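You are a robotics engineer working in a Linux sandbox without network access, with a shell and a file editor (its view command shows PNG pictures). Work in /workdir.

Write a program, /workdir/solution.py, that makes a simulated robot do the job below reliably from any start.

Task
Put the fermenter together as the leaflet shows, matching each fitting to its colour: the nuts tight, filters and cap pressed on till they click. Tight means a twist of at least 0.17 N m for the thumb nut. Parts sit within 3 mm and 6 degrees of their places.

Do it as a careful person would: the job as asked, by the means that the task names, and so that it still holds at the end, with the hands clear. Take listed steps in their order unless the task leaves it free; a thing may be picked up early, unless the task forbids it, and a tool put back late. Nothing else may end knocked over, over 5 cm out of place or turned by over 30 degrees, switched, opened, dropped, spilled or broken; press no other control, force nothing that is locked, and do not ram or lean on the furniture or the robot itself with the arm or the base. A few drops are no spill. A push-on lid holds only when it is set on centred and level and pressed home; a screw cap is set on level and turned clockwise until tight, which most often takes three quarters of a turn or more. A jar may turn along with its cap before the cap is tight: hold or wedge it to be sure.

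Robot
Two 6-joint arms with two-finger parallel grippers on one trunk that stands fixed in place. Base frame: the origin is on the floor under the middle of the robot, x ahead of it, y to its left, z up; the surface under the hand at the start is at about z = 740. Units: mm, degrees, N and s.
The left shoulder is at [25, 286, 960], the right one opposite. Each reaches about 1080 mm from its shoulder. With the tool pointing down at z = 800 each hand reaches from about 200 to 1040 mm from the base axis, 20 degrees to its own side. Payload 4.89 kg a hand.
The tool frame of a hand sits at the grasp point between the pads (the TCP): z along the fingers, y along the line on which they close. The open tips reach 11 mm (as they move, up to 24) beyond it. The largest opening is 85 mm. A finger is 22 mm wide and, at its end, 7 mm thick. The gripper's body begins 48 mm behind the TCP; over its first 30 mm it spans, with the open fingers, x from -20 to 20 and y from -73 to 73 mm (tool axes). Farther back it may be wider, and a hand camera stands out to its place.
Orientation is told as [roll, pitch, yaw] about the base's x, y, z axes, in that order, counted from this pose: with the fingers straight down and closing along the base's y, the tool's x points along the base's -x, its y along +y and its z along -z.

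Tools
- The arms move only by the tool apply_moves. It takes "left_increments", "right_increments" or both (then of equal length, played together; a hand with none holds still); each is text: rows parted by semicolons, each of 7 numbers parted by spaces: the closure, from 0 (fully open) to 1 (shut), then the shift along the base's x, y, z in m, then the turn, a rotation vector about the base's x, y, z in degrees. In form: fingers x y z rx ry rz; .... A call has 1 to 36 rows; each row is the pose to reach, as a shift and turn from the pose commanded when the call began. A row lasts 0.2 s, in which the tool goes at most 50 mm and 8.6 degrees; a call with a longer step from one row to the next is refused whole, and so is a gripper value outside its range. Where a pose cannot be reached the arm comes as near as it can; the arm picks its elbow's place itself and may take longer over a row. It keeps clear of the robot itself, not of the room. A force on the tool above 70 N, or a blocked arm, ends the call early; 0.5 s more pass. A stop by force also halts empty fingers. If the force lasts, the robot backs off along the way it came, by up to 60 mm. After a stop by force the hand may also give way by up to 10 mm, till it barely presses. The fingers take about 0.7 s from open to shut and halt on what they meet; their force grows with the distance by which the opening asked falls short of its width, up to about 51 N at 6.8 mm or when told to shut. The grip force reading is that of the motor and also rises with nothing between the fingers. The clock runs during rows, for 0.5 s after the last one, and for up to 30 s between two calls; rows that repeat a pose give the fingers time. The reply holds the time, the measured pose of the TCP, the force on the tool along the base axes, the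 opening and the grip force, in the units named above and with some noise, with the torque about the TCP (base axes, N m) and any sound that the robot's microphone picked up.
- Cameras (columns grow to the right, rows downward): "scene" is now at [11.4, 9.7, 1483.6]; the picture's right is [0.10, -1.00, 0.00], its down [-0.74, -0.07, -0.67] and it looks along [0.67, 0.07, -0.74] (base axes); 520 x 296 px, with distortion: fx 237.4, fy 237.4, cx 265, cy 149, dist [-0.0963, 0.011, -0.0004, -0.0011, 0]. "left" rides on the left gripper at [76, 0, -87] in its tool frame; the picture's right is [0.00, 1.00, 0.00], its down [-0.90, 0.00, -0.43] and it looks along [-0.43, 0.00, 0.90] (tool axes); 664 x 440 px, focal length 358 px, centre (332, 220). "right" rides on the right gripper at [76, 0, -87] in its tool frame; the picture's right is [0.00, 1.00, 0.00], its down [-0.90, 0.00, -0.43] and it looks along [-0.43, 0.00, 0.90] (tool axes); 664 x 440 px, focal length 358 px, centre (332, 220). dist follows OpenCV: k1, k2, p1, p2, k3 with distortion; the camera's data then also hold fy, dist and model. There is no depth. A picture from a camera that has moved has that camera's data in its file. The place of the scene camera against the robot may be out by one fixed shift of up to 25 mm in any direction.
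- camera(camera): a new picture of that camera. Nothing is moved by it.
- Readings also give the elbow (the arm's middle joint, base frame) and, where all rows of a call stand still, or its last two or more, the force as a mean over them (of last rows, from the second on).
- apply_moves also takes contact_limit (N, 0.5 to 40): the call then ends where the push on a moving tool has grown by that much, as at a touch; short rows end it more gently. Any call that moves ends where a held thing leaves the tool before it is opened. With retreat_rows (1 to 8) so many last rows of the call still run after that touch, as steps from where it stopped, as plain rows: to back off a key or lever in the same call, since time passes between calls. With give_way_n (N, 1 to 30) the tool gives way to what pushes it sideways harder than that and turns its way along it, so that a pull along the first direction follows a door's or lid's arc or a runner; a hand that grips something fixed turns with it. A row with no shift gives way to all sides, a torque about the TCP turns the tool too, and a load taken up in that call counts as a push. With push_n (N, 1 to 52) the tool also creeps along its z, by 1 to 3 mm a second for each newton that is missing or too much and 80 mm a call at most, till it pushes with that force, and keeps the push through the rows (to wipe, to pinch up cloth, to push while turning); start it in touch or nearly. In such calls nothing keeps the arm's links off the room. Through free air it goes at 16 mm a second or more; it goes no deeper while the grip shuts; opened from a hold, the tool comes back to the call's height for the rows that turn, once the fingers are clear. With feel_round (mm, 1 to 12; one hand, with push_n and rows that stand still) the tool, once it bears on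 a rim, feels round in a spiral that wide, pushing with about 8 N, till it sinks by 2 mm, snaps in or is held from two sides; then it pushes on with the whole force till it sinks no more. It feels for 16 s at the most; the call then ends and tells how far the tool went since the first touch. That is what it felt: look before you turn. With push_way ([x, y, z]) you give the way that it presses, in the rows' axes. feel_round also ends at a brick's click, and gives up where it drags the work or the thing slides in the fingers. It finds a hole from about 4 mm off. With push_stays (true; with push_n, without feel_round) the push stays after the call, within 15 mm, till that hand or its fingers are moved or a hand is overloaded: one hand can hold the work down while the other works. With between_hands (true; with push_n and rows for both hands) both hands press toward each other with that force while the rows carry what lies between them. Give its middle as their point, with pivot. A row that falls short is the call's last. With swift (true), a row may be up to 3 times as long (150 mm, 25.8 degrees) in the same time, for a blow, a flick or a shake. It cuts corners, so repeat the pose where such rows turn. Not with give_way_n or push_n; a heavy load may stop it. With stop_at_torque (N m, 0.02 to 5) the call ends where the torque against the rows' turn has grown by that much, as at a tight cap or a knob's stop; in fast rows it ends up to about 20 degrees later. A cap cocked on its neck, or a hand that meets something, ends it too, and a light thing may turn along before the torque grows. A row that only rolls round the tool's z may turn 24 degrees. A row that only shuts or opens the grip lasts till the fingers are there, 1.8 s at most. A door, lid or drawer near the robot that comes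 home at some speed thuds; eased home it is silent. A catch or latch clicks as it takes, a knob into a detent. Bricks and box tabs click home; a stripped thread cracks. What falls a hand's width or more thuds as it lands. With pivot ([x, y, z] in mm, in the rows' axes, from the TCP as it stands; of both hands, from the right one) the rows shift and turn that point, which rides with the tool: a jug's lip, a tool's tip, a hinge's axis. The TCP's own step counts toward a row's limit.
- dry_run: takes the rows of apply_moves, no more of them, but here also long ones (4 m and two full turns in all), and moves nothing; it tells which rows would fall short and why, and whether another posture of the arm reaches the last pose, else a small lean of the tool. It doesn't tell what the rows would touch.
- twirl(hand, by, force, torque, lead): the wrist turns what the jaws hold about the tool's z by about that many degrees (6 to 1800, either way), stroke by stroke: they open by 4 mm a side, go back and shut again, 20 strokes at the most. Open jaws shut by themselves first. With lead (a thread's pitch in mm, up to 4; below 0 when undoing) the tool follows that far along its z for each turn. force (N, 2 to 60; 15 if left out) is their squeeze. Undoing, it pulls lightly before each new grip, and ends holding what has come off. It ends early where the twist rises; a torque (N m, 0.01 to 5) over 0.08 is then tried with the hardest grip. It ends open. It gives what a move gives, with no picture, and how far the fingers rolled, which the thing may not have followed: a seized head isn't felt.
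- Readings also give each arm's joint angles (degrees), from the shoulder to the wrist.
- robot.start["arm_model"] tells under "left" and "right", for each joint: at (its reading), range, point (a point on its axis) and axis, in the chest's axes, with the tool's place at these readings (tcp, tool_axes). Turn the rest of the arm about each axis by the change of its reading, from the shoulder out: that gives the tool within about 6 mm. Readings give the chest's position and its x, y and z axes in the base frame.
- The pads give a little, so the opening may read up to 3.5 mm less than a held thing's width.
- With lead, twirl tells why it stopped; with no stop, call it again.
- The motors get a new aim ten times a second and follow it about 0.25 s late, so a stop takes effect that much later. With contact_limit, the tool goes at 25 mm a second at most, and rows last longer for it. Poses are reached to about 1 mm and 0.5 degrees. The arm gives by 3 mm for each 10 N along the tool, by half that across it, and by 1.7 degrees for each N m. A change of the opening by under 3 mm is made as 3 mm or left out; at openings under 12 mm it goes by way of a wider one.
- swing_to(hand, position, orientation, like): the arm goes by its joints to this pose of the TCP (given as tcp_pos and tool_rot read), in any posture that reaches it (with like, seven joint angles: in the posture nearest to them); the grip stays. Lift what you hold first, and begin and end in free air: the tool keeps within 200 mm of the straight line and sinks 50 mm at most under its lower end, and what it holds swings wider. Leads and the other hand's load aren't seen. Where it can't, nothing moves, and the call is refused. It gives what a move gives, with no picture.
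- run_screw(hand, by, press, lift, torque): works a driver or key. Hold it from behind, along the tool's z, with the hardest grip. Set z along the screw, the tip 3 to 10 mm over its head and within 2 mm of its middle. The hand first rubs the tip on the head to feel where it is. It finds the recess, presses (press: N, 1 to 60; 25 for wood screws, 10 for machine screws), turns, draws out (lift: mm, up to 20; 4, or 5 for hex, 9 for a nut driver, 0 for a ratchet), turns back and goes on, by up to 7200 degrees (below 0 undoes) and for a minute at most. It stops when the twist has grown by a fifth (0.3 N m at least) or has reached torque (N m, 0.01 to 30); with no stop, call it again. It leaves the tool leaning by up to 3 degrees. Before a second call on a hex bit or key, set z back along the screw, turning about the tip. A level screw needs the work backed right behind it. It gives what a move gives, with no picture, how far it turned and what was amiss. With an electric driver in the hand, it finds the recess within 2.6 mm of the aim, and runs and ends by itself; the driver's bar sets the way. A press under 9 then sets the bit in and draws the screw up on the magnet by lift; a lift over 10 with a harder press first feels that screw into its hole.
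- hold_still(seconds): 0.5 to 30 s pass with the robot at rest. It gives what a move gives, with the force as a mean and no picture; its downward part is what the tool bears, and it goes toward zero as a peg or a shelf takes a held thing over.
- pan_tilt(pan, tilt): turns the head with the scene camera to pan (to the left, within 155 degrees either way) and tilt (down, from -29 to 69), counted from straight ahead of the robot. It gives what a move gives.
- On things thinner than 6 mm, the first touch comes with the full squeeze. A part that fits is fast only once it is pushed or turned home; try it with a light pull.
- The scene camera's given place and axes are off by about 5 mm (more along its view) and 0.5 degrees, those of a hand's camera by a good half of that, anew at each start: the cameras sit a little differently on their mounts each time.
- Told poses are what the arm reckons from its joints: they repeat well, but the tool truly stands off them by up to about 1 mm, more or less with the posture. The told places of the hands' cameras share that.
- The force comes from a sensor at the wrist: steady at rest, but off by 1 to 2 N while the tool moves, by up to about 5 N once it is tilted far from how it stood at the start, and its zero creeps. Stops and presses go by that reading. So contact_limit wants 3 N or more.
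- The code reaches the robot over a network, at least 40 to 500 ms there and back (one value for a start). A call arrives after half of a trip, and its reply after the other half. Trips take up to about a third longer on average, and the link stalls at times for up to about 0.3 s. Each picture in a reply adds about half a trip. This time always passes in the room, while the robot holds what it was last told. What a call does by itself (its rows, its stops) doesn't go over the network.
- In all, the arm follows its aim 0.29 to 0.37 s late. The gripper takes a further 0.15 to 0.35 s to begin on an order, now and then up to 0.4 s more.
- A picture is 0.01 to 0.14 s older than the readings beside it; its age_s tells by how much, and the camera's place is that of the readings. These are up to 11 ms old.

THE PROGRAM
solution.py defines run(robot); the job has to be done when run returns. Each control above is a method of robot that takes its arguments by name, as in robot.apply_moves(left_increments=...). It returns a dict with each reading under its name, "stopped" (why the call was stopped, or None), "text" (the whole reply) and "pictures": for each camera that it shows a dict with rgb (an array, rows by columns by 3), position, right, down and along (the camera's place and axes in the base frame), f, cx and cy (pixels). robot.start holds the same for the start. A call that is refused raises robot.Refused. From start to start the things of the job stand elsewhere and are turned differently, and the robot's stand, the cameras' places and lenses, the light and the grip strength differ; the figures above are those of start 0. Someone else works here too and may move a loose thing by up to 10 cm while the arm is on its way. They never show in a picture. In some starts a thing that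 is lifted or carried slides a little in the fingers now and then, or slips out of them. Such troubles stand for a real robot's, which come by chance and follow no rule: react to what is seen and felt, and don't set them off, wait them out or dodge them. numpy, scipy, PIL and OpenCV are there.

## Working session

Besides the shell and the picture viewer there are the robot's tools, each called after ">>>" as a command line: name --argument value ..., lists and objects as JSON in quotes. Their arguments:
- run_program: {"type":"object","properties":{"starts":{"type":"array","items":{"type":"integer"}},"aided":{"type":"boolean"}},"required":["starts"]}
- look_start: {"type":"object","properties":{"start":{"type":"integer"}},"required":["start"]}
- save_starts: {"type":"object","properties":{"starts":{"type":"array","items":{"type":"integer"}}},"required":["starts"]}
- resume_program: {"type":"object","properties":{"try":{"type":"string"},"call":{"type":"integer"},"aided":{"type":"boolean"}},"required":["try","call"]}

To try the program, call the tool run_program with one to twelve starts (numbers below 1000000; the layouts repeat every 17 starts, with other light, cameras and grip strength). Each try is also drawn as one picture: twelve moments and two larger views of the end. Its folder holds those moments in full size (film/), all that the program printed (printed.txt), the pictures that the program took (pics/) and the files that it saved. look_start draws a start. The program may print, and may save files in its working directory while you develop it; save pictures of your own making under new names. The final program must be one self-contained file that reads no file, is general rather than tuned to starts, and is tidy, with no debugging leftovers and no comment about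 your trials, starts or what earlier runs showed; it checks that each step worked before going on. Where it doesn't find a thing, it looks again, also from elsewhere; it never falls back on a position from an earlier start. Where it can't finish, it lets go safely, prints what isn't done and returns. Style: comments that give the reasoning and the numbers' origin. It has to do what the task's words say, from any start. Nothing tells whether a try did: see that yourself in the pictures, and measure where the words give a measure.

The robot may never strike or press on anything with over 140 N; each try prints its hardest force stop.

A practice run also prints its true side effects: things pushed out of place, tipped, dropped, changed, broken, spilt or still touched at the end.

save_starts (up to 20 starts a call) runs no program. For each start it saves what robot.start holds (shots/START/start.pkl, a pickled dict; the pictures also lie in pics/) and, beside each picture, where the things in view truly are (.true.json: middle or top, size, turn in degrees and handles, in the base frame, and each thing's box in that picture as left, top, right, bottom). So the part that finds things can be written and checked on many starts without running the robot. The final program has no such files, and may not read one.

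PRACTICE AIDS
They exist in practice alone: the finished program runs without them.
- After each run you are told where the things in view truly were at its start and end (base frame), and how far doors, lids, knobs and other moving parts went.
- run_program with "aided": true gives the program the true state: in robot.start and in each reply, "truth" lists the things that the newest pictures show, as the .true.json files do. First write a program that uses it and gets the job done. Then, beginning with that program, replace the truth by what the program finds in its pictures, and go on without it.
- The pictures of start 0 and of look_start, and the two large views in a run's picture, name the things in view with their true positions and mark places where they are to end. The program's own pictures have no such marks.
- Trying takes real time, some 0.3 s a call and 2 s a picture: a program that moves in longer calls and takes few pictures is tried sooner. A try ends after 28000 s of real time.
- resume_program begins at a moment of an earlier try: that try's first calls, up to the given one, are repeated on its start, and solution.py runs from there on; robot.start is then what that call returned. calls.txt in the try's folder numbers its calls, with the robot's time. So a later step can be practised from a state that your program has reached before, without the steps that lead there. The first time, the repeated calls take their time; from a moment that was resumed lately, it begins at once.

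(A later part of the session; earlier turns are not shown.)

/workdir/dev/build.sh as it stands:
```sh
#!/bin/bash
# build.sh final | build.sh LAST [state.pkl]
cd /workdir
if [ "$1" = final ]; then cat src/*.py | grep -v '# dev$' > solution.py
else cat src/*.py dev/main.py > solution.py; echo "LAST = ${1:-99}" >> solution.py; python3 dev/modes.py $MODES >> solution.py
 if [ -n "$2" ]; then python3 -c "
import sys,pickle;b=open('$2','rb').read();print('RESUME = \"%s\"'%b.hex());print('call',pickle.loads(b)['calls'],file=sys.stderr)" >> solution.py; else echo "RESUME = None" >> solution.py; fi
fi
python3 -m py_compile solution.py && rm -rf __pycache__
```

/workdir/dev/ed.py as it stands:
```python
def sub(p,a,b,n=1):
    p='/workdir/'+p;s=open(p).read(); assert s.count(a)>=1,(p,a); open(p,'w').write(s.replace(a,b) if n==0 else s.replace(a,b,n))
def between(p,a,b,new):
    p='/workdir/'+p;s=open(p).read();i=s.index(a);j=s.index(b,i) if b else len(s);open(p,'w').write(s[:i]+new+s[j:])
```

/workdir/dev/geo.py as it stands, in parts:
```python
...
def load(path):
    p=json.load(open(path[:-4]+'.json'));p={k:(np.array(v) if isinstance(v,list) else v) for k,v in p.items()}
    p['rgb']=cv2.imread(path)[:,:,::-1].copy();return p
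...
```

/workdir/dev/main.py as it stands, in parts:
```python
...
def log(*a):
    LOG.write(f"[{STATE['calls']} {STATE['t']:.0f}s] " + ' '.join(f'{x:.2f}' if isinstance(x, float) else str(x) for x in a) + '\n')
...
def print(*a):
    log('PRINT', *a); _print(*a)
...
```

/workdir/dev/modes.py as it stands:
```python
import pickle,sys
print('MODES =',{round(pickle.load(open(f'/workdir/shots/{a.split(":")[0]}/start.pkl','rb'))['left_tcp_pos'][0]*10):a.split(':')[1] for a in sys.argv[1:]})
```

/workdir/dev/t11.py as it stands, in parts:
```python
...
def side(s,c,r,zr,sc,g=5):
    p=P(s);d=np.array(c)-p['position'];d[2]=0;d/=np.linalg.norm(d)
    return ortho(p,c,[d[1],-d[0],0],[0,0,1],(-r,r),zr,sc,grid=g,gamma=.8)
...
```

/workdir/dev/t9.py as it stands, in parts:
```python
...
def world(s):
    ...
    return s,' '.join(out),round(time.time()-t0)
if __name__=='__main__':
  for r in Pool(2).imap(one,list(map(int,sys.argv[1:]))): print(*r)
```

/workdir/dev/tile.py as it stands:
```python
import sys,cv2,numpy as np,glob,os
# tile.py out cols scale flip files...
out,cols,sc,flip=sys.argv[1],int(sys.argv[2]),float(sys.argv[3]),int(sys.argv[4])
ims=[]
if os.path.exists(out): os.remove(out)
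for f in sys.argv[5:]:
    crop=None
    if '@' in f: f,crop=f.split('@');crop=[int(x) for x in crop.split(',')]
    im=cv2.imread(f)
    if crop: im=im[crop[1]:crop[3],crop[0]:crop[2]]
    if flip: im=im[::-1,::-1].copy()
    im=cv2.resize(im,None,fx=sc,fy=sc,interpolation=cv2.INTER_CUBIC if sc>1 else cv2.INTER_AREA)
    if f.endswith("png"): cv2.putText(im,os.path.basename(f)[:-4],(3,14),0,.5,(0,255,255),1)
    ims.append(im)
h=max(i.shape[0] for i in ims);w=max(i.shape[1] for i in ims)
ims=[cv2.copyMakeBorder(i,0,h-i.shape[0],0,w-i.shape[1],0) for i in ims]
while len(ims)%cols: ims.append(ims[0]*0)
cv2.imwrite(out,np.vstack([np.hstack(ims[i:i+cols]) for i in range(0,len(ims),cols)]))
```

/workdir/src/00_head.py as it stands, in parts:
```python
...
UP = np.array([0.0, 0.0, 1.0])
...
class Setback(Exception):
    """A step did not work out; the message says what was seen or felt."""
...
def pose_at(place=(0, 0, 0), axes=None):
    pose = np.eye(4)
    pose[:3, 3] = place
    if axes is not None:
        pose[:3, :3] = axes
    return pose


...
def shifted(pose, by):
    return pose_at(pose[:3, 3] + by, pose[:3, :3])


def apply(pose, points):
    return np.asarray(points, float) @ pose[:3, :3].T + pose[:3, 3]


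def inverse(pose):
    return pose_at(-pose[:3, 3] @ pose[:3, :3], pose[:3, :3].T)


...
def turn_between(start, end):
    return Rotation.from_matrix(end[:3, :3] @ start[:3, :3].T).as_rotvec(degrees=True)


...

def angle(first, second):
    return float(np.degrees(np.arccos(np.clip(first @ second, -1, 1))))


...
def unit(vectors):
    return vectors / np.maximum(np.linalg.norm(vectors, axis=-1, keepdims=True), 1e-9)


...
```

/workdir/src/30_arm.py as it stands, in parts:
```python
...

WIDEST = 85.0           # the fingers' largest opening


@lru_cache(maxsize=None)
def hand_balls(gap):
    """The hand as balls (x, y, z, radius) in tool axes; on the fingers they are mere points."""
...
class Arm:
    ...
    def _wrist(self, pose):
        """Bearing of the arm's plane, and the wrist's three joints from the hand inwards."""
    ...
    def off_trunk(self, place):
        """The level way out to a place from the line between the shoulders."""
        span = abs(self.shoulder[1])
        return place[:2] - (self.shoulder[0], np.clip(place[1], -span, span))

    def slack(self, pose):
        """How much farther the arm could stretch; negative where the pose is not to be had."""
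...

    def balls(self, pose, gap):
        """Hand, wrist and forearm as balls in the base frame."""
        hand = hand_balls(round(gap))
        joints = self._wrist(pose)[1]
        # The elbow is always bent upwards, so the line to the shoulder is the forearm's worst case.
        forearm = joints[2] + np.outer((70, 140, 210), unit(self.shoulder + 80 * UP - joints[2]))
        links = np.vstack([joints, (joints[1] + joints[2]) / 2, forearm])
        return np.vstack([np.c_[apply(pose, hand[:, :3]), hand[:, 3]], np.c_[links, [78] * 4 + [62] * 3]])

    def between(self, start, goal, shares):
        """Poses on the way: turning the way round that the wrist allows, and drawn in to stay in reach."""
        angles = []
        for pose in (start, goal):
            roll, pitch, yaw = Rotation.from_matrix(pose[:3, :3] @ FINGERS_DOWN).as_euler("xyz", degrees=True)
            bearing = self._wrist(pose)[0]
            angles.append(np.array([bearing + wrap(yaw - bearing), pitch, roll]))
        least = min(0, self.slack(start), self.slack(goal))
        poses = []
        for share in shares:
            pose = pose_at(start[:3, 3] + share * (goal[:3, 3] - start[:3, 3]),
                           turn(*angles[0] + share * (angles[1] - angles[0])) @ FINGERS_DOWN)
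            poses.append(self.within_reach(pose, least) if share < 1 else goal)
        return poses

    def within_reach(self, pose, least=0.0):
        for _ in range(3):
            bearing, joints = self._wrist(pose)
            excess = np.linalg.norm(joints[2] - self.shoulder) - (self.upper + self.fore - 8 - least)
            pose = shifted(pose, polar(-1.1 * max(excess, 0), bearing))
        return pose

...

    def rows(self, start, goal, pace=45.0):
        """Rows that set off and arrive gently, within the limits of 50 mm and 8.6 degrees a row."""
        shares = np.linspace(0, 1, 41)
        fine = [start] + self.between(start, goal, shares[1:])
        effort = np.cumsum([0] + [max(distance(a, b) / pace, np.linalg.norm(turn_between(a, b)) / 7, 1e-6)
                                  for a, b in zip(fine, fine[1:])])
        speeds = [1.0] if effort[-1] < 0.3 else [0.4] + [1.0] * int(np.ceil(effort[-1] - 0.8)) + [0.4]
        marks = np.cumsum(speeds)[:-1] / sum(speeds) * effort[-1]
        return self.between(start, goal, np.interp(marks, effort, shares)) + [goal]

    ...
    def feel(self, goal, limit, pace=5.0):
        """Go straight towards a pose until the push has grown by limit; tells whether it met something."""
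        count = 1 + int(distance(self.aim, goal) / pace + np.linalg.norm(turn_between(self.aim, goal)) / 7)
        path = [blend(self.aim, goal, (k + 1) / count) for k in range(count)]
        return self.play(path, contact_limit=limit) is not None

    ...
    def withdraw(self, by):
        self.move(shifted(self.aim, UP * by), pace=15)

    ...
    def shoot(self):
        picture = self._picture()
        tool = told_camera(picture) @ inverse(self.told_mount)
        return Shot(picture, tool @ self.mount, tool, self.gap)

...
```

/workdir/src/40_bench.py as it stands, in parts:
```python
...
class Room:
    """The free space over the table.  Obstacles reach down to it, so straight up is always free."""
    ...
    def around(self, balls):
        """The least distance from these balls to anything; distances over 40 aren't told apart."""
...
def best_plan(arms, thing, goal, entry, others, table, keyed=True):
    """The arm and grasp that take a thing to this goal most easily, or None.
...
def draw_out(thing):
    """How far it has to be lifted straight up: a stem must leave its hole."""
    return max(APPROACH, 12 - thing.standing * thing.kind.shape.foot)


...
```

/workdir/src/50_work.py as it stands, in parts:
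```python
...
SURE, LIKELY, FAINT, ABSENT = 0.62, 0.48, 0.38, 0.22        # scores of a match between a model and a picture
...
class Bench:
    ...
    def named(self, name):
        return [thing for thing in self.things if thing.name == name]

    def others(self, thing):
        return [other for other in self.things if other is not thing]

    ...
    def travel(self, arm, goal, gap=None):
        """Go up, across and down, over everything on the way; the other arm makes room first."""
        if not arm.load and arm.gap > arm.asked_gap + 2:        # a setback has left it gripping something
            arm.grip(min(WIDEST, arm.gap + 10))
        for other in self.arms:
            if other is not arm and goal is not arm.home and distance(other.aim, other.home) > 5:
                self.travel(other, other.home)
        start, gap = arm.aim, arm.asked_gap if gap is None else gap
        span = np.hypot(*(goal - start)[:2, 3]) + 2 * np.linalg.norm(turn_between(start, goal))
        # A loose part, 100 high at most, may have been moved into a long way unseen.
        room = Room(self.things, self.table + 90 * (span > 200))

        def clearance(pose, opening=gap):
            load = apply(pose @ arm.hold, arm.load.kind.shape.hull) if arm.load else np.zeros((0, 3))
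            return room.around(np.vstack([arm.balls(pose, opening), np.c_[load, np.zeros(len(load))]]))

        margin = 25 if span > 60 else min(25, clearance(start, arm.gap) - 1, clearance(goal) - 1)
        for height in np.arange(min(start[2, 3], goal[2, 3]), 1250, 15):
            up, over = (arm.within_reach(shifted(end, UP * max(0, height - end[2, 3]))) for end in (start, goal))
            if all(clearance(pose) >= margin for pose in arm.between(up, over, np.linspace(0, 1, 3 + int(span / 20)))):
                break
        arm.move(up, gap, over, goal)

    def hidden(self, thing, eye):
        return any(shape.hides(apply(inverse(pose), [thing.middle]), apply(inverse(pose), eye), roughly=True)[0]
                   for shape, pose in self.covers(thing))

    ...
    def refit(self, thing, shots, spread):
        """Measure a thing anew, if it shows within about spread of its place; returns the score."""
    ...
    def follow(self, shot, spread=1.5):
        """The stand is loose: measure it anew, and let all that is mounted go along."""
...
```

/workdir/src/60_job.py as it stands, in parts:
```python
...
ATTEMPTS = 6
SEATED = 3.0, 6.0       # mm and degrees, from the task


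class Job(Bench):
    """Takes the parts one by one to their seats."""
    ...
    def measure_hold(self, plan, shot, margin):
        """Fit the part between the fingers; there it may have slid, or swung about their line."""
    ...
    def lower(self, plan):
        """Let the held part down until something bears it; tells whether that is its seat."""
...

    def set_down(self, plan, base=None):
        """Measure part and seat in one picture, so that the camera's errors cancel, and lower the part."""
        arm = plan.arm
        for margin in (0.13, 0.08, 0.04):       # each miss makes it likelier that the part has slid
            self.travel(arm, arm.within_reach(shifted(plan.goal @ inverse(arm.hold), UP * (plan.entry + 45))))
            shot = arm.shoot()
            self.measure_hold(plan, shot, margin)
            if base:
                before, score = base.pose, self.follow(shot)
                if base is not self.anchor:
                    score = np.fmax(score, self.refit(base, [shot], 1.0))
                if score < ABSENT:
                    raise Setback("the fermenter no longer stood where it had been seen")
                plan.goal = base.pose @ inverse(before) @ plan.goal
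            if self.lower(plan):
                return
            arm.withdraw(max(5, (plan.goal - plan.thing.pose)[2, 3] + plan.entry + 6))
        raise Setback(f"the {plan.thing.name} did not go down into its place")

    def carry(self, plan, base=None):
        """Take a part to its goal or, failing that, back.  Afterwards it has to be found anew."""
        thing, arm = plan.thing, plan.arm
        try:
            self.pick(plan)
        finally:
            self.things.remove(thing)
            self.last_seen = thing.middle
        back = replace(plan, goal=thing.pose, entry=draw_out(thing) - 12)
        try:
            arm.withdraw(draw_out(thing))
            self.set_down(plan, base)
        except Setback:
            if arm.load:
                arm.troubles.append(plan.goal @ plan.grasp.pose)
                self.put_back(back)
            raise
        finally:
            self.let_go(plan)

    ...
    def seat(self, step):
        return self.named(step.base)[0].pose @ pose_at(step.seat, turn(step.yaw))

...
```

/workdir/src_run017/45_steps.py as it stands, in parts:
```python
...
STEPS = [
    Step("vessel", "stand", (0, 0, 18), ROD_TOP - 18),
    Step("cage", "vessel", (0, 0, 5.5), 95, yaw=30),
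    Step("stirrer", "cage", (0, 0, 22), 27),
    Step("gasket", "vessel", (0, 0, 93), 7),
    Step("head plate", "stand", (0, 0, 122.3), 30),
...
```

>>> run_program --starts '[1,12]' --aided true

```text
start 1: the program ran to its end; ended at 293 s after 121 calls; force stops 0; side effects: none; picture: runs/020_start1/film.png
truly, at the start (base frame, mm): fermenter stand middle [724.0, 47.0, 817.0], turned -101.0 degrees; glass vessel middle [752.0, 214.0, 795.0], turned -102.0 degrees; baffle cage middle [930.0, 315.0, 790.0], turned -6.0 degrees; stirrer middle [509.0, 152.0, 763.0], turned 113.0 degrees; gasket middle [582.0, 276.0, 750.0], turned 138.0 degrees; head plate middle [716.0, 458.0, 761.0], turned 103.0 degrees; exhaust cooler middle [736.0, -95.0, 876.0], turned -93.0 degrees; acidity probe middle [734.0, -139.0, 836.0], turned -93.0 degrees; sampling pipe middle [732.0, -183.0, 837.0], turned -93.0 degrees; temperature probe middle [730.0, -227.0, 835.0], turned -93.0 degrees; oxygen probe middle [728.0, -270.0, 836.0], turned -93.0 degrees; air pipe middle [725.0, -314.0, 827.0], turned -93.0 degrees; stirrer motor middle [461.0, -446.0, 788.0], turned -171.0 degrees; thumb nut middle [608.0, -252.0, 755.0], turned 31.0 degrees; thumb nut middle [532.0, -131.0, 755.0], turned 144.0 degrees; thumb nut middle [461.0, -148.0, 755.0], turned 52.0 degrees
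truly, at the end (base frame, mm): fermenter stand middle [724.0, 47.0, 817.0], turned -101.0 degrees; glass vessel middle [741.0, 177.0, 809.0], turned -52.0 degrees; baffle cage middle [930.0, 315.0, 790.0], turned -6.0 degrees; stirrer middle [509.0, 152.0, 763.0], turned 113.0 degrees; gasket middle [582.0, 276.0, 750.0], turned 138.0 degrees; head plate middle [716.0, 458.0, 761.0], turned 103.0 degrees; exhaust cooler middle [736.0, -95.0, 876.0], turned -93.0 degrees; acidity probe middle [734.0, -139.0, 836.0], turned -93.0 degrees; sampling pipe middle [732.0, -183.0, 837.0], turned -93.0 degrees; temperature probe middle [730.0, -227.0, 835.0], turned -93.0 degrees; oxygen probe middle [728.0, -270.0, 836.0], turned -93.0 degrees; air pipe middle [725.0, -314.0, 827.0], turned -93.0 degrees; stirrer motor middle [461.0, -446.0, 788.0], turned -171.0 degrees; thumb nut middle [608.0, -252.0, 755.0], turned 31.0 degrees; thumb nut middle [532.0, -131.0, 755.0], turned 144.0 degrees; thumb nut middle [461.0, -148.0, 755.0], turned 52.0 degrees
55 []
70 []
85 []
100 []
120 []
140 ['vessel']

start 12: the program ran to its end; ended at 261 s after 120 calls; force stops 0; side effects: none; picture: runs/020_start12/film.png
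truly, at the start (base frame, mm): fermenter stand middle [617.0, 190.0, 808.0], turned -87.0 degrees; glass vessel middle [615.0, 376.0, 787.0], turned -179.0 degrees; baffle cage middle [674.0, 593.0, 782.0], turned 82.0 degrees; stirrer middle [501.0, -155.0, 755.0], turned -27.0 degrees; gasket middle [439.0, 242.0, 742.0], turned 174.0 degrees; head plate middle [496.0, 634.0, 753.0], turned 60.0 degrees; exhaust cooler middle [764.0, 5.0, 868.0], turned -88.0 degrees; acidity probe middle [766.0, -39.0, 828.0], turned -88.0 degrees; sampling pipe middle [767.0, -83.0, 829.0], turned -88.0 degrees; temperature probe middle [769.0, -127.0, 827.0], turned -88.0 degrees; oxygen probe middle [770.0, -171.0, 828.0], turned -88.0 degrees; air pipe middle [772.0, -215.0, 819.0], turned -88.0 degrees; stirrer motor middle [521.0, -51.0, 780.0], turned 159.0 degrees; thumb nut middle [476.0, 113.0, 746.0], turned 99.0 degrees; thumb nut middle [548.0, -272.0, 746.0], turned 103.0 degrees; thumb nut middle [611.0, -109.0, 746.0], turned -171.0 degrees
truly, at the end (base frame, mm): fermenter stand middle [617.0, 190.0, 808.0], turned -87.0 degrees; glass vessel middle [607.0, 313.0, 800.0], turned -175.0 degrees; baffle cage middle [674.0, 593.0, 782.0], turned 82.0 degrees; stirrer middle [501.0, -155.0, 755.0], turned -27.0 degrees; gasket middle [439.0, 242.0, 742.0], turned 174.0 degrees; head plate middle [496.0, 634.0, 753.0], turned 60.0 degrees; exhaust cooler middle [764.0, 5.0, 868.0], turned -88.0 degrees; acidity probe middle [766.0, -39.0, 828.0], turned -88.0 degrees; sampling pipe middle [767.0, -83.0, 829.0], turned -88.0 degrees; temperature probe middle [769.0, -127.0, 827.0], turned -88.0 degrees; oxygen probe middle [770.0, -171.0, 828.0], turned -88.0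 degrees; air pipe middle [772.0, -215.0, 819.0], turned -88.0 degrees; stirrer motor middle [521.0, -51.0, 780.0], turned 159.0 degrees; thumb nut middle [476.0, 113.0, 746.0], turned 99.0 degrees; thumb nut middle [548.0, -272.0, 746.0], turned 103.0 degrees; thumb nut middle [611.0, -109.0, 746.0], turned -171.0 degrees
55 []
70 []
85 []
100 []
120 []
140 ['vessel']
```

```bash
cd /workdir/dev && cat > t36.py <<'E'
from t9 import *
for s in [*range(17),112]:
    job=world(s);st=job.named('stand')[0];v=job.named('vessel')[0];x,y,_=apply(inverse(st.pose),v.pose[:3,3])
    plan=best_plan(job.arms,v,job.seat(STEPS[0]),124,job.others(v),job.table);arm=plan.arm;side=np.sign(x)
    at=lambda x,y: shifted(plan.goal, apply(st.pose,(x,y,70))-plan.goal[:3,3])
    out=[]
    for pts in ([(x,y),(x,max(y,110)),(0,110)],[(x,y),(x,max(y,110)),(side*55,110),(side*25,101),(0,78)]):
        P=np.vstack([np.linspace(a,b,8) for a,b in zip(pts,pts[1:])]);res=[]
        for t in job.others(v):
            if t is st: continue
            room=Room([t],-np.inf)
            res.append((round(min(room.around(np.vstack([arm.balls(at(*q)@plan.grasp.pose,8),np.c_[apply(at(*q),v.kind.shape.hull),np.zeros(len(v.kind.shape.hull))]])) for q in P)),t.name))
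        out.append((min(res),round(min(arm.slack(at(*q)@plan.grasp.pose) for q in P))))
    print(s,out)
E
python3 t36.py
```

```text
0 [((32, 'stirrer'), 36), ((32, 'stirrer'), 54)]
1 [((40, 'acidity probe'), 48), ((40, 'acidity probe'), 58)]
2 [((40, 'acidity probe'), 142), ((40, 'acidity probe'), 158)]
3 [((40, 'acidity probe'), 155), ((40, 'acidity probe'), 169)]
4 [((40, 'acidity probe'), 77), ((40, 'acidity probe'), 96)]
5 [((40, 'acidity probe'), 160), ((40, 'acidity probe'), 180)]
6 [((40, 'acidity probe'), 276), ((40, 'acidity probe'), 297)]
7 [((35, 'stirrer'), 91), ((35, 'stirrer'), 91)]
8 [((40, 'acidity probe'), 72), ((40, 'acidity probe'), 91)]
9 [((40, 'acidity probe'), 190), ((40, 'acidity probe'), 203)]
10 [((40, 'acidity probe'), 109), ((40, 'acidity probe'), 75)]
11 [((40, 'acidity probe'), 291), ((40, 'acidity probe'), 286)]
12 [((40, 'acidity probe'), 176), ((40, 'acidity probe'), 194)]
13 [((40, 'acidity probe'), 173), ((40, 'acidity probe'), 121)]
14 [((40, 'acidity probe'), 6), ((40, 'acidity probe'), 6)]
15 [((40, 'acidity probe'), -21), ((40, 'acidity probe'), -3)]
16 [((40, 'acidity probe'), 211), ((40, 'acidity probe'), 173)]
112 [((40, 'acidity probe'), 137), ((40, 'acidity probe'), 137)]
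```

```bash
cd /workdir/dev && cp -r ../src ../src_run019 && python3 - <<'E'
from ed import *
between('src/30_arm.py','    def balls(self','    def between','''    def balls(self, pose, gap):
        """Hand, wrist, forearm and load as balls in the base frame."""
        hand = hand_balls(round(gap))
        if self.load:
            hand = np.vstack([hand, np.pad(apply(self.hold, self.load.kind.shape.hull), ((0, 0), (0, 1)))])
        joints = self._wrist(pose)[1]
        # The elbow is always bent upwards, so the line to the shoulder is the forearm's worst case.
        forearm = joints[2] + np.outer((70, 140, 210), unit(self.shoulder + 80 * UP - joints[2]))
        links = np.vstack([joints, (joints[1] + joints[2]) / 2, forearm])
        return np.vstack([np.c_[apply(pose, hand[:, :3]), hand[:, 3]], np.c_[links, [78] * 4 + [62] * 3]])

    def way(self, start, goal):
        """Poses from start to goal, 20 mm or 10 degrees apart."""
        return self.between(start, goal, np.linspace(0, 1, 3 + int(span(start, goal) / 20)))

''')
sub('src/00_head.py','def angle(first','''def span(first, second):
    """About how far a hand's outer parts go across from one pose to the other."""
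    return np.hypot(*(second - first)[:2, 3]) + 2 * np.linalg.norm(turn_between(first, second))


def angle(first''')
sub('src/30_arm.py','''        span = abs(self.shoulder[1])
        return place[:2] - (self.shoulder[0], np.clip(place[1], -span, span))''','''        half = abs(self.shoulder[1])
        return place[:2] - (self.shoulder[0], np.clip(place[1], -half, half))''')
between('src/50_work.py','        span = np.hypot','    def hidden','''        # Into a long way a loose part may have been moved unseen: they are up to 100 high, most under 40.
        room = Room(self.things, self.table + (20 if arm.load else 90) * (span(start, goal) > 200))
        ends = [room.around(arm.balls(start, arm.gap)) - 1, room.around(arm.balls(goal, gap)) - 1]
        margin = 25 if span(start, goal) > 60 else min(25, *ends)

        # A load rises in steps, no sooner than it must: should it slip, it has not far to fall.
        stations, end = [], shifted(goal, UP * min(0, (start - goal)[2, 3])) if arm.load else goal
        for height in np.arange(min(start[2, 3], goal[2, 3], 1240), 1250, 15):
            up, over = (arm.within_reach(shifted(pose, UP * max(0, height - pose[2, 3]))) for pose in (start, end))
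            way = arm.way(up, over)
            free = list(itertools.takewhile(lambda pose: room.around(arm.balls(pose, gap)) >= margin, way))
            if len(free) == len(way):
                break
            if arm.load and len(free) > 3:
                stations, start = stations + [up, free[-1]], free[-1]
        arm.move(*stations, up, gap, over, goal, pace=CARRYING if arm.load else BRISK)

''')
sub('src/30_arm.py','''WIDEST = 85.0           # the fingers' largest opening
''','''WIDEST = 85.0           # the fingers' largest opening
BRISK, CARRYING, GENTLE = 45.0, 30.0, 15.0      # mm a row; a part that slips should not be flung
''')
sub('src/30_arm.py','pace=45.0','pace=BRISK',0)
sub('src/30_arm.py','pace=15','pace=GENTLE',0)
sub('src/60_job.py','pace=15','pace=GENTLE',0)
between('src/60_job.py','    def set_down','    def carry','''    def take_aim(self, plan, base, margin):
        """Measure part and seat in one picture, so that the camera's errors cancel."""
        shot = plan.arm.shoot()
        self.measure_hold(plan, shot, margin)
        if base:
            before, score = base.pose, self.follow(shot)
            if base is not self.anchor:
                score = np.fmax(score, self.refit(base, [shot], 1.0))
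            if score < ABSENT:
                raise Setback("the fermenter no longer stood where it had been seen")
            plan.goal = base.pose @ inverse(before) @ plan.goal

    def slide_in(self, plan, stand):
        """Keep the glass low: it goes in between the wide pair of rods, which leave it 3 mm a side.

        Where that way isn't free, it is left to go over them.
        """
        def at(x, y):                   # 70 up, its flange and the fingers pass over the rods
            return pose_at(apply(stand.pose, (x, y, 70)), plan.goal[:3, :3]) @ inverse(arm.hold)

        arm, room = plan.arm, Room(self.things, self.table)
        x, y, _ = apply(inverse(stand.pose), plan.thing.middle)
        stations = [shifted(arm.aim, UP * (at(x, y) - arm.aim)[2, 3]), at(x, max(y, 112)), at(0, 112)]
        way = [pose for ends in zip(stations, stations[1:]) for pose in arm.way(*ends)]
        if min(map(arm.slack, stations)) < 0 or min(room.around(arm.balls(pose, arm.gap)) for pose in way) < 10:
            return
        arm.move(*stations, pace=CARRYING)
        self.take_aim(plan, stand, MARGINS[0])
        if arm.feel(at(0, 80), 4) or arm.feel(at(0, 0), 4):
            log("  slide_in touched", apply(inverse(stand.pose), plan.thing.middle), arm.force)  # dev
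            arm.move(at(0, 112), pace=GENTLE)
        else:
            log("  slid in")  # dev
            plan.entry = 17             # only the seat's collar is left

    def set_down(self, plan, base=None):
        arm = plan.arm
        for margin in MARGINS:
            self.travel(arm, arm.within_reach(shifted(plan.goal @ inverse(arm.hold), UP * (plan.entry + 45))))
            self.take_aim(plan, base, margin)
            if self.lower(plan):
                return
            arm.withdraw(max(5, (plan.goal - plan.thing.pose)[2, 3] + plan.entry + 6))
        raise Setback(f"the {plan.thing.name} did not go down into its place")

''')
sub('src/60_job.py','''            arm.withdraw(draw_out(thing))
''','''            arm.withdraw(draw_out(thing))
            if thing.name == "vessel" and base:
                self.slide_in(plan, base)
''')
sub('src/60_job.py','''SEATED = 3.0, 6.0       # mm and degrees, from the task
''','''SEATED = 3.0, 6.0       # mm and degrees, from the task
# By how much better a held part must match to count as having slid; each miss makes that likelier.
MARGINS = 0.13, 0.08, 0.04
''')
E
cat > t37.py <<'E'
from t9 import *
def one(s):
    job=world(s);out=[]
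    for step in STEPS:
        c=[t for t in job.named(step.part) if not t.mounted]
        if not c: continue
        th=c[0];goal=job.seat(step);p=best_plan(job.arms,th,goal,step.entry,job.others(th),job.table)
        if p:
            arm=p.arm
            for a in job.arms: a.aim=a.home
            job.things.remove(th);arm.load,arm.hold=th,inverse(p.grasp.pose);arm.aim=shifted(th.pose@p.grasp.pose,UP*draw_out(th));arm.gap=p.grasp.width;arm.asked_gap=0
            def move(*st,pace):
                st=[arm.aim]+[q for q in st if not np.isscalar(q)];room=Room(job.things,job.table)
                rows=[q for a,b in zip(st,st[1:]) for q in arm.rows(a,b,pace)];fine=[q for a,b in zip(st,st[1:]) for q in arm.between(a,b,np.linspace(0,1,30))][30:]
                out.append(f"{step.part[:4]} "+' '.join('%d@%d'%(span(a,b),apply(b@arm.hold,th.kind.shape.hull)[:,2].min()-job.table) for a,b in zip(st,st[1:]) if span(a,b)>3)+' c%d s%d'%(min(room.around(arm.balls(q,arm.gap)) for q in fine),min(map(arm.slack,rows))))
            arm.move=move;job.travel(arm,arm.within_reach(shifted(p.goal@p.grasp.pose,UP*(p.entry+45))));arm.load=None;job.things.append(th)
        th.pose=goal;th.mounted=True
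    return s,' | '.join(out)
if __name__=='__main__':
  for r in Pool(2).imap(one,list(map(int,sys.argv[1:]))): print(*r)
E
python3 t37.py 1 8 11 7
```

```text
1 vess 171@167 c25 s107 | cage 203@47 184@167 c25 s30 | stir 56@45 75@60 53@75 53@123 53@144 106@155 c25 s159 | gask 130@47 84@167 101@182 c22 s132 | head 474@47 54@152 90@167 199@182 c25 s106 | nut 74@47 51@122 51@182 102@197 c19 s45 | nut 105@47 52@122 122@167 c18 s179 | nut 209@47 53@107 107@167 161@182 c19 s92 | temp 89@186 195@201 c25 s44 | oxyg 55@141 314@186 74@201 c25 s46 | acid 165@201 110@216 c24 s17 | samp 54@141 182@201 108@216 c25 s0 | exha 87@186 70@200 c28 s12 | air  332@141 95@186 15@201 c21 s8 | moto 463@47 50@196 70@211 14@226 c17 s8
8 vess 69@47 173@167 c25 s105 | cage 317@47 167@167 c25 s47 | stir 122@46 178@45 115@45 153@45 145@52 49@125 131@155 c26 s57 | gask 86@167 86@182 c22 s191 | head 463@47 130@167 222@182 c26 s158 | nut 89@47 179@122 71@167 c23 s8 | nut 111@47 51@92 171@167 c17 s147 | nut 92@137 74@167 222@182 c22 s61 | nut 73@122 48@152 97@167 c14 s106 | temp 14@171 349@171 c26 s0 | oxyg 75@141 339@171 75@201 c25 s11 | acid 22@185 167@185 111@215 c22 s0 | samp 74@141 259@186 129@216 c25 s28 | exha 107@141 125@186 c27 s38 | air  352@141 95@186 15@201 c21 s80 | moto 86@47 52@196 57@211 28@226 c15 s75
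11 vess 73@47 146@167 c25 s240 | cage 359@47 207@167 c25 s246 | stir 75@46 113@45 75@46 124@45 53@146 106@176 c26 s60 | gask 143@47 71@167 125@182 c22 s273 | head 305@47 68@167 103@182 c25 s242 | nut 52@62 86@167 104@182 c25 s223 | nut 55@77 69@107 69@152 103@167 c15 s252 | nut 103@47 44@122 59@167 c22 s317 | temp 93@186 390@201 c26 s63 | oxyg 54@156 54@186 253@201 c24 s47 | acid 433@201 c22 s95 | samp 53@141 177@201 53@216 c25 s112 | exha 128@141 73@186 165@215 c27 s168 | air  322@141 50@201 101@216 c21 s25 | moto 73@47 73@167 148@211 16@226 c16 s145
7 vess 162@47 54@152 162@167 c21 s1 | stir 80@46 116@46 97@45 110@45 55@70 50@142 152@171 c25 s71 | gask 73@47 54@137 82@167 99@182 c21 s33 | head 361@46 106@167 159@181 c25 s11 | nut 107@47 53@122 125@167 c21 s32 | nut 297@47 51@107 153@167 c20 s11 | nut 53@77 62@152 62@167 c22 s100 | temp 115@185 423@200 c26 s15 | oxyg 55@141 93@185 296@200 c24 s0 | acid 183@201 c22 s11 | samp 54@141 237@201 c25 s17 | exha 69@141 45@186 76@201 c27 s43 | air  345@141 51@186 98@231 16@183 c21 s0 | moto 236@47 65@181 98@226 c23 s26
```

```bash
cd /workdir/dev && sed -e "s/^                out.append(f.*/                out.append(step.part[:4]+str([[round(room.around(arm.balls(q,arm.gap))) for q in arm.between(a,b,np.linspace(0,1,5))] for a,b in zip(st,st[1:])])*(step.part in ('nut','motor')))/" t37.py > t37b.py && python3 t37b.py 8 | tr '|' '\n' | grep '\[' | tail -2
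```

```text
 nut[[6, 11, 18, 28, 39], [39, 35, 30, 22, 15], [15, 19, 22, 28, 34], [34, 31, 30, 28, 26], [26, 30, 33, 37, 40], [40, 37, 31, 25, 25], [25, 30, 36, 40, 40]] 
 moto[[32, 36, 40, 40, 40], [40, 40, 40, 28, 15], [15, 31, 34, 40, 40], [40, 40, 40, 36, 27], [27, 29, 32, 35, 38], [38, 32, 31, 30, 28], [28, 31, 35, 38, 40], [40, 39, 35, 33, 32], [32, 40, 40, 40, 40]]
```

```bash
cd /workdir/dev && python3 - <<'E'
from ed import *
sub('src/30_arm.py','''        hand = hand_balls(round(gap))
        if self.load:''','''        hand = hand_balls(round(self.gap if self.load else gap))
        if self.load:''')
E
python3 t37.py 8 7 10 2 | tr '|' '\n' | grep -o 'c[-0-9]* s[-0-9]*' | sort | awk '{print $1}' | uniq -c | tr '\n' ' '; cd ..; grep -h "PRINT\|put back\|felt round\|Traceback" runs/019_start10{06,17,05,09,11,13,10,18}/log.txt | cut -c1-120 | head -30; grep -h "released" runs/019_*/log.txt | awk '{print $NF}' | sort -n | sed -n '1,4p;$p' | tr '\n' ' '; grep -h "inspect" runs/019_*/log.txt | grep -E " 0\.[0-3][0-9] \[| nan " | cut -c1-100
```

```text
      1 c13       3 c21       7 c22       1 c23       3 c24      30 c25       8 c26       4 c27       1 c28       1 c30 [675 1938s]   felt round [ 0.9 -1.4  4. ]
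[700 2009s] PRINT END
[617 1596s] PRINT END
[102 305s] PRINT Trying again: the gasket no longer lay as it had been seen.
[557 1494s]   felt round [-0.5 -0.  -0.1]
[588 1574s] PRINT END
[64 210s] PRINT Trying again: the stirrer no longer lay as it had been seen.
[626 1658s] PRINT END
[577 1470s] PRINT END
[106 291s] PRINT Trying again: the nut no longer lay as it had been seen.
[590 1502s] PRINT END
[52 213s] PRINT Trying again: the cage no longer lay as it had been seen.
[606 1902s] PRINT END
[606 1508s] PRINT END
0.23 0.23 0.25 0.25 0.48 [532 1405s]   inspect nut 0.01 [0.2 0.2 0. ] [0. 0. 0.]
[534 1409s]   inspect nut 0.11 [-4.1 -5.6 -2.4] [ 7.   1.1 -0. ]
[536 1416s]   inspect nut 0.03 [-0.2 -0.4  0. ] [0. 0. 0.]
[605 1587s]   inspect nut 0.02 [0.4 1.  0. ] [0. 0. 0.]
[607 1592s]   inspect nut 0.03 [-1.4 -1.2 -0.4] [0. 0. 0.]
[609 1598s]   inspect nut 0.03 [-0.3 -0.7  0.1] [0. 0. 0.]
[678 1770s]   inspect nut 0.04 [-1.1 -1.4 -0.3] [0. 0. 0.]
[680 1774s]   inspect nut 0.12 [-3.8 -4.7 -2.9] [10.4 -0.5 -0. ]
[682 1781s]   inspect nut 0.04 [-0.7 -0.4 -0. ] [0. 0. 0.]
[751 1955s]   inspect nut 0.02 [0.3 0.4 0. ] [0. 0. 0.]
[753 1959s]   inspect nut 0.03 [-1.1 -1.  -0.4] [0. 0. 0.]
[755 1966s]   inspect nut 0.04 [-1.3 -1.  -0. ] [0. 0. 0.]
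[824 2139s]   inspect nut 0.03 [0.3 0.8 0. ] [0. 0. 0.]
[826 2144s]   inspect nut 0.03 [-1.3 -1.1 -0.4] [0. 0. 0.]
[828 2150s]   inspect nut 0.04 [-1.3 -0.7 -0.1] [0. 0. 0.]
[897 2322s]   inspect nut 0.06 [ 0.3 -3.2 -0.1] [0. 0. 0.]
[899 2326s]   inspect nut 0.03 [-1.3 -1.2 -0.4] [0. 0. 0.]
[901 2333s]   inspect nut 0.02 [-0.3 -0.7  0.1] [0. 0. 0.]
[167 464s]   inspect vessel 0.35 [-5.1 -3.3 -0. ] [ 0.3 -8.3  0. ]
[421 1118s]   inspect vessel 0.37 [-5.6  4.9 -3.4] [-1.5 -2.7 -0. ]
[543 1437s]   inspect vessel 0.39 [-5.5  5.3 -3.8] [-0.5 -3.8  0. ]
[545 1441s]   inspect vessel 0.35 [-5.  -2.9 -1. ] [ 0.3 -8.4 -0. ]
[661 1747s]   inspect vessel 0.25 [-2.4 -1.6  0. ] [0. 0. 0.]
```

```bash
cd /workdir/dev && cat pic.py && ls ../runs/020_start1/p01[12]*.png ../runs/020_start12/p01[12]*.png && python3 - <<'E'
import json
for r in ('020_start1','020_start12'):
    c,T=json.loads(open(f'../runs/{r}/truth.txt').readlines()[-1])
    print(c,[(t['centre'],t['tilt']) for t in T if 'vessel' in t['name']])
E
cd .. && python3 dev/tile.py v/a.png 2 1 1 runs/020_start1/p0121.png runs/020_start12/p0120.png
```

```text
from dv import *
def picture(run,call):
    """the stored picture of this call as a Shot (pads-calibrated camera)"""
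    ref=cv2.imread(f'../runs/{run}/p{call:04d}.png')
    calls=sorted(int(os.path.basename(f)[1:5]) for f in glob.glob(f'../runs/{run}/p[0-9]*.png'))
    files=sorted((f for f in glob.glob(f'../runs/{run}/pics/*.png') if not os.path.basename(f).startswith('000')),key=lambda f:int(os.path.basename(f).split('_')[0]))
    f=files[calls.index(call)];side=f.split('_')[-1][:-4]
    p=json.load(open(f[:-4]+'.json'));p['rgb']=ref[:,:,::-1]
    import re
    raw=open(f'../runs/{run}/raw.txt').read();gap=float(re.findall(r'finger_gap: ([0-9.]+)',raw[:raw.index(f'\n#{call} ')])[-1])
    off=np.array([float(x) for x in re.search(f'calibrated {side} [0-9.]+ \\[(.*)\\]',open(f'../runs/{run}/log.txt').read()).group(1).split()])
    c=told_camera(p);tool=c@inverse(MOUNT);s=Shot(p,tool@shifted(MOUNT,off),tool,gap);s.rgb=p['rgb'];return s
../runs/020_start1/p0111.png
../runs/020_start1/p0119.png
../runs/020_start1/p0121.png
../runs/020_start12/p0116.png
../runs/020_start12/p0118.png
../runs/020_start12/p0120.png
121 [([741.0, 177.0, 809.0], 76)]
120 [([607.0, 313.0, 800.0], 75)]
```

View /workdir/v/a.png

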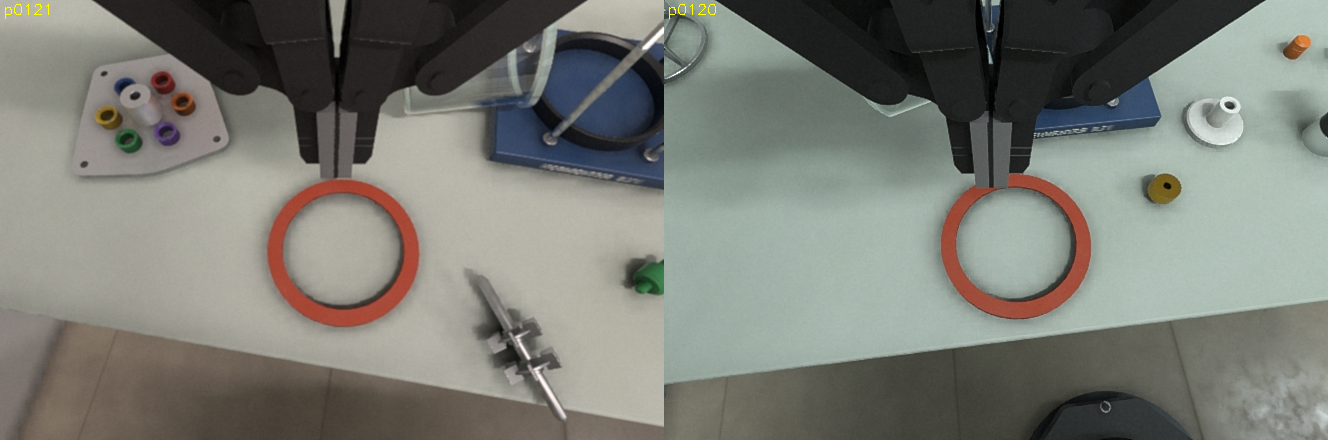

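```bash
cd /workdir/dev && python3 - <<'E'
from ed import *
sub('src/50_work.py','stations + [up, free[-1]], free[-1]','stations + [up, free[-2]], free[-2]')
E
cd .. && dev/build.sh
```

```text
(no output)
```

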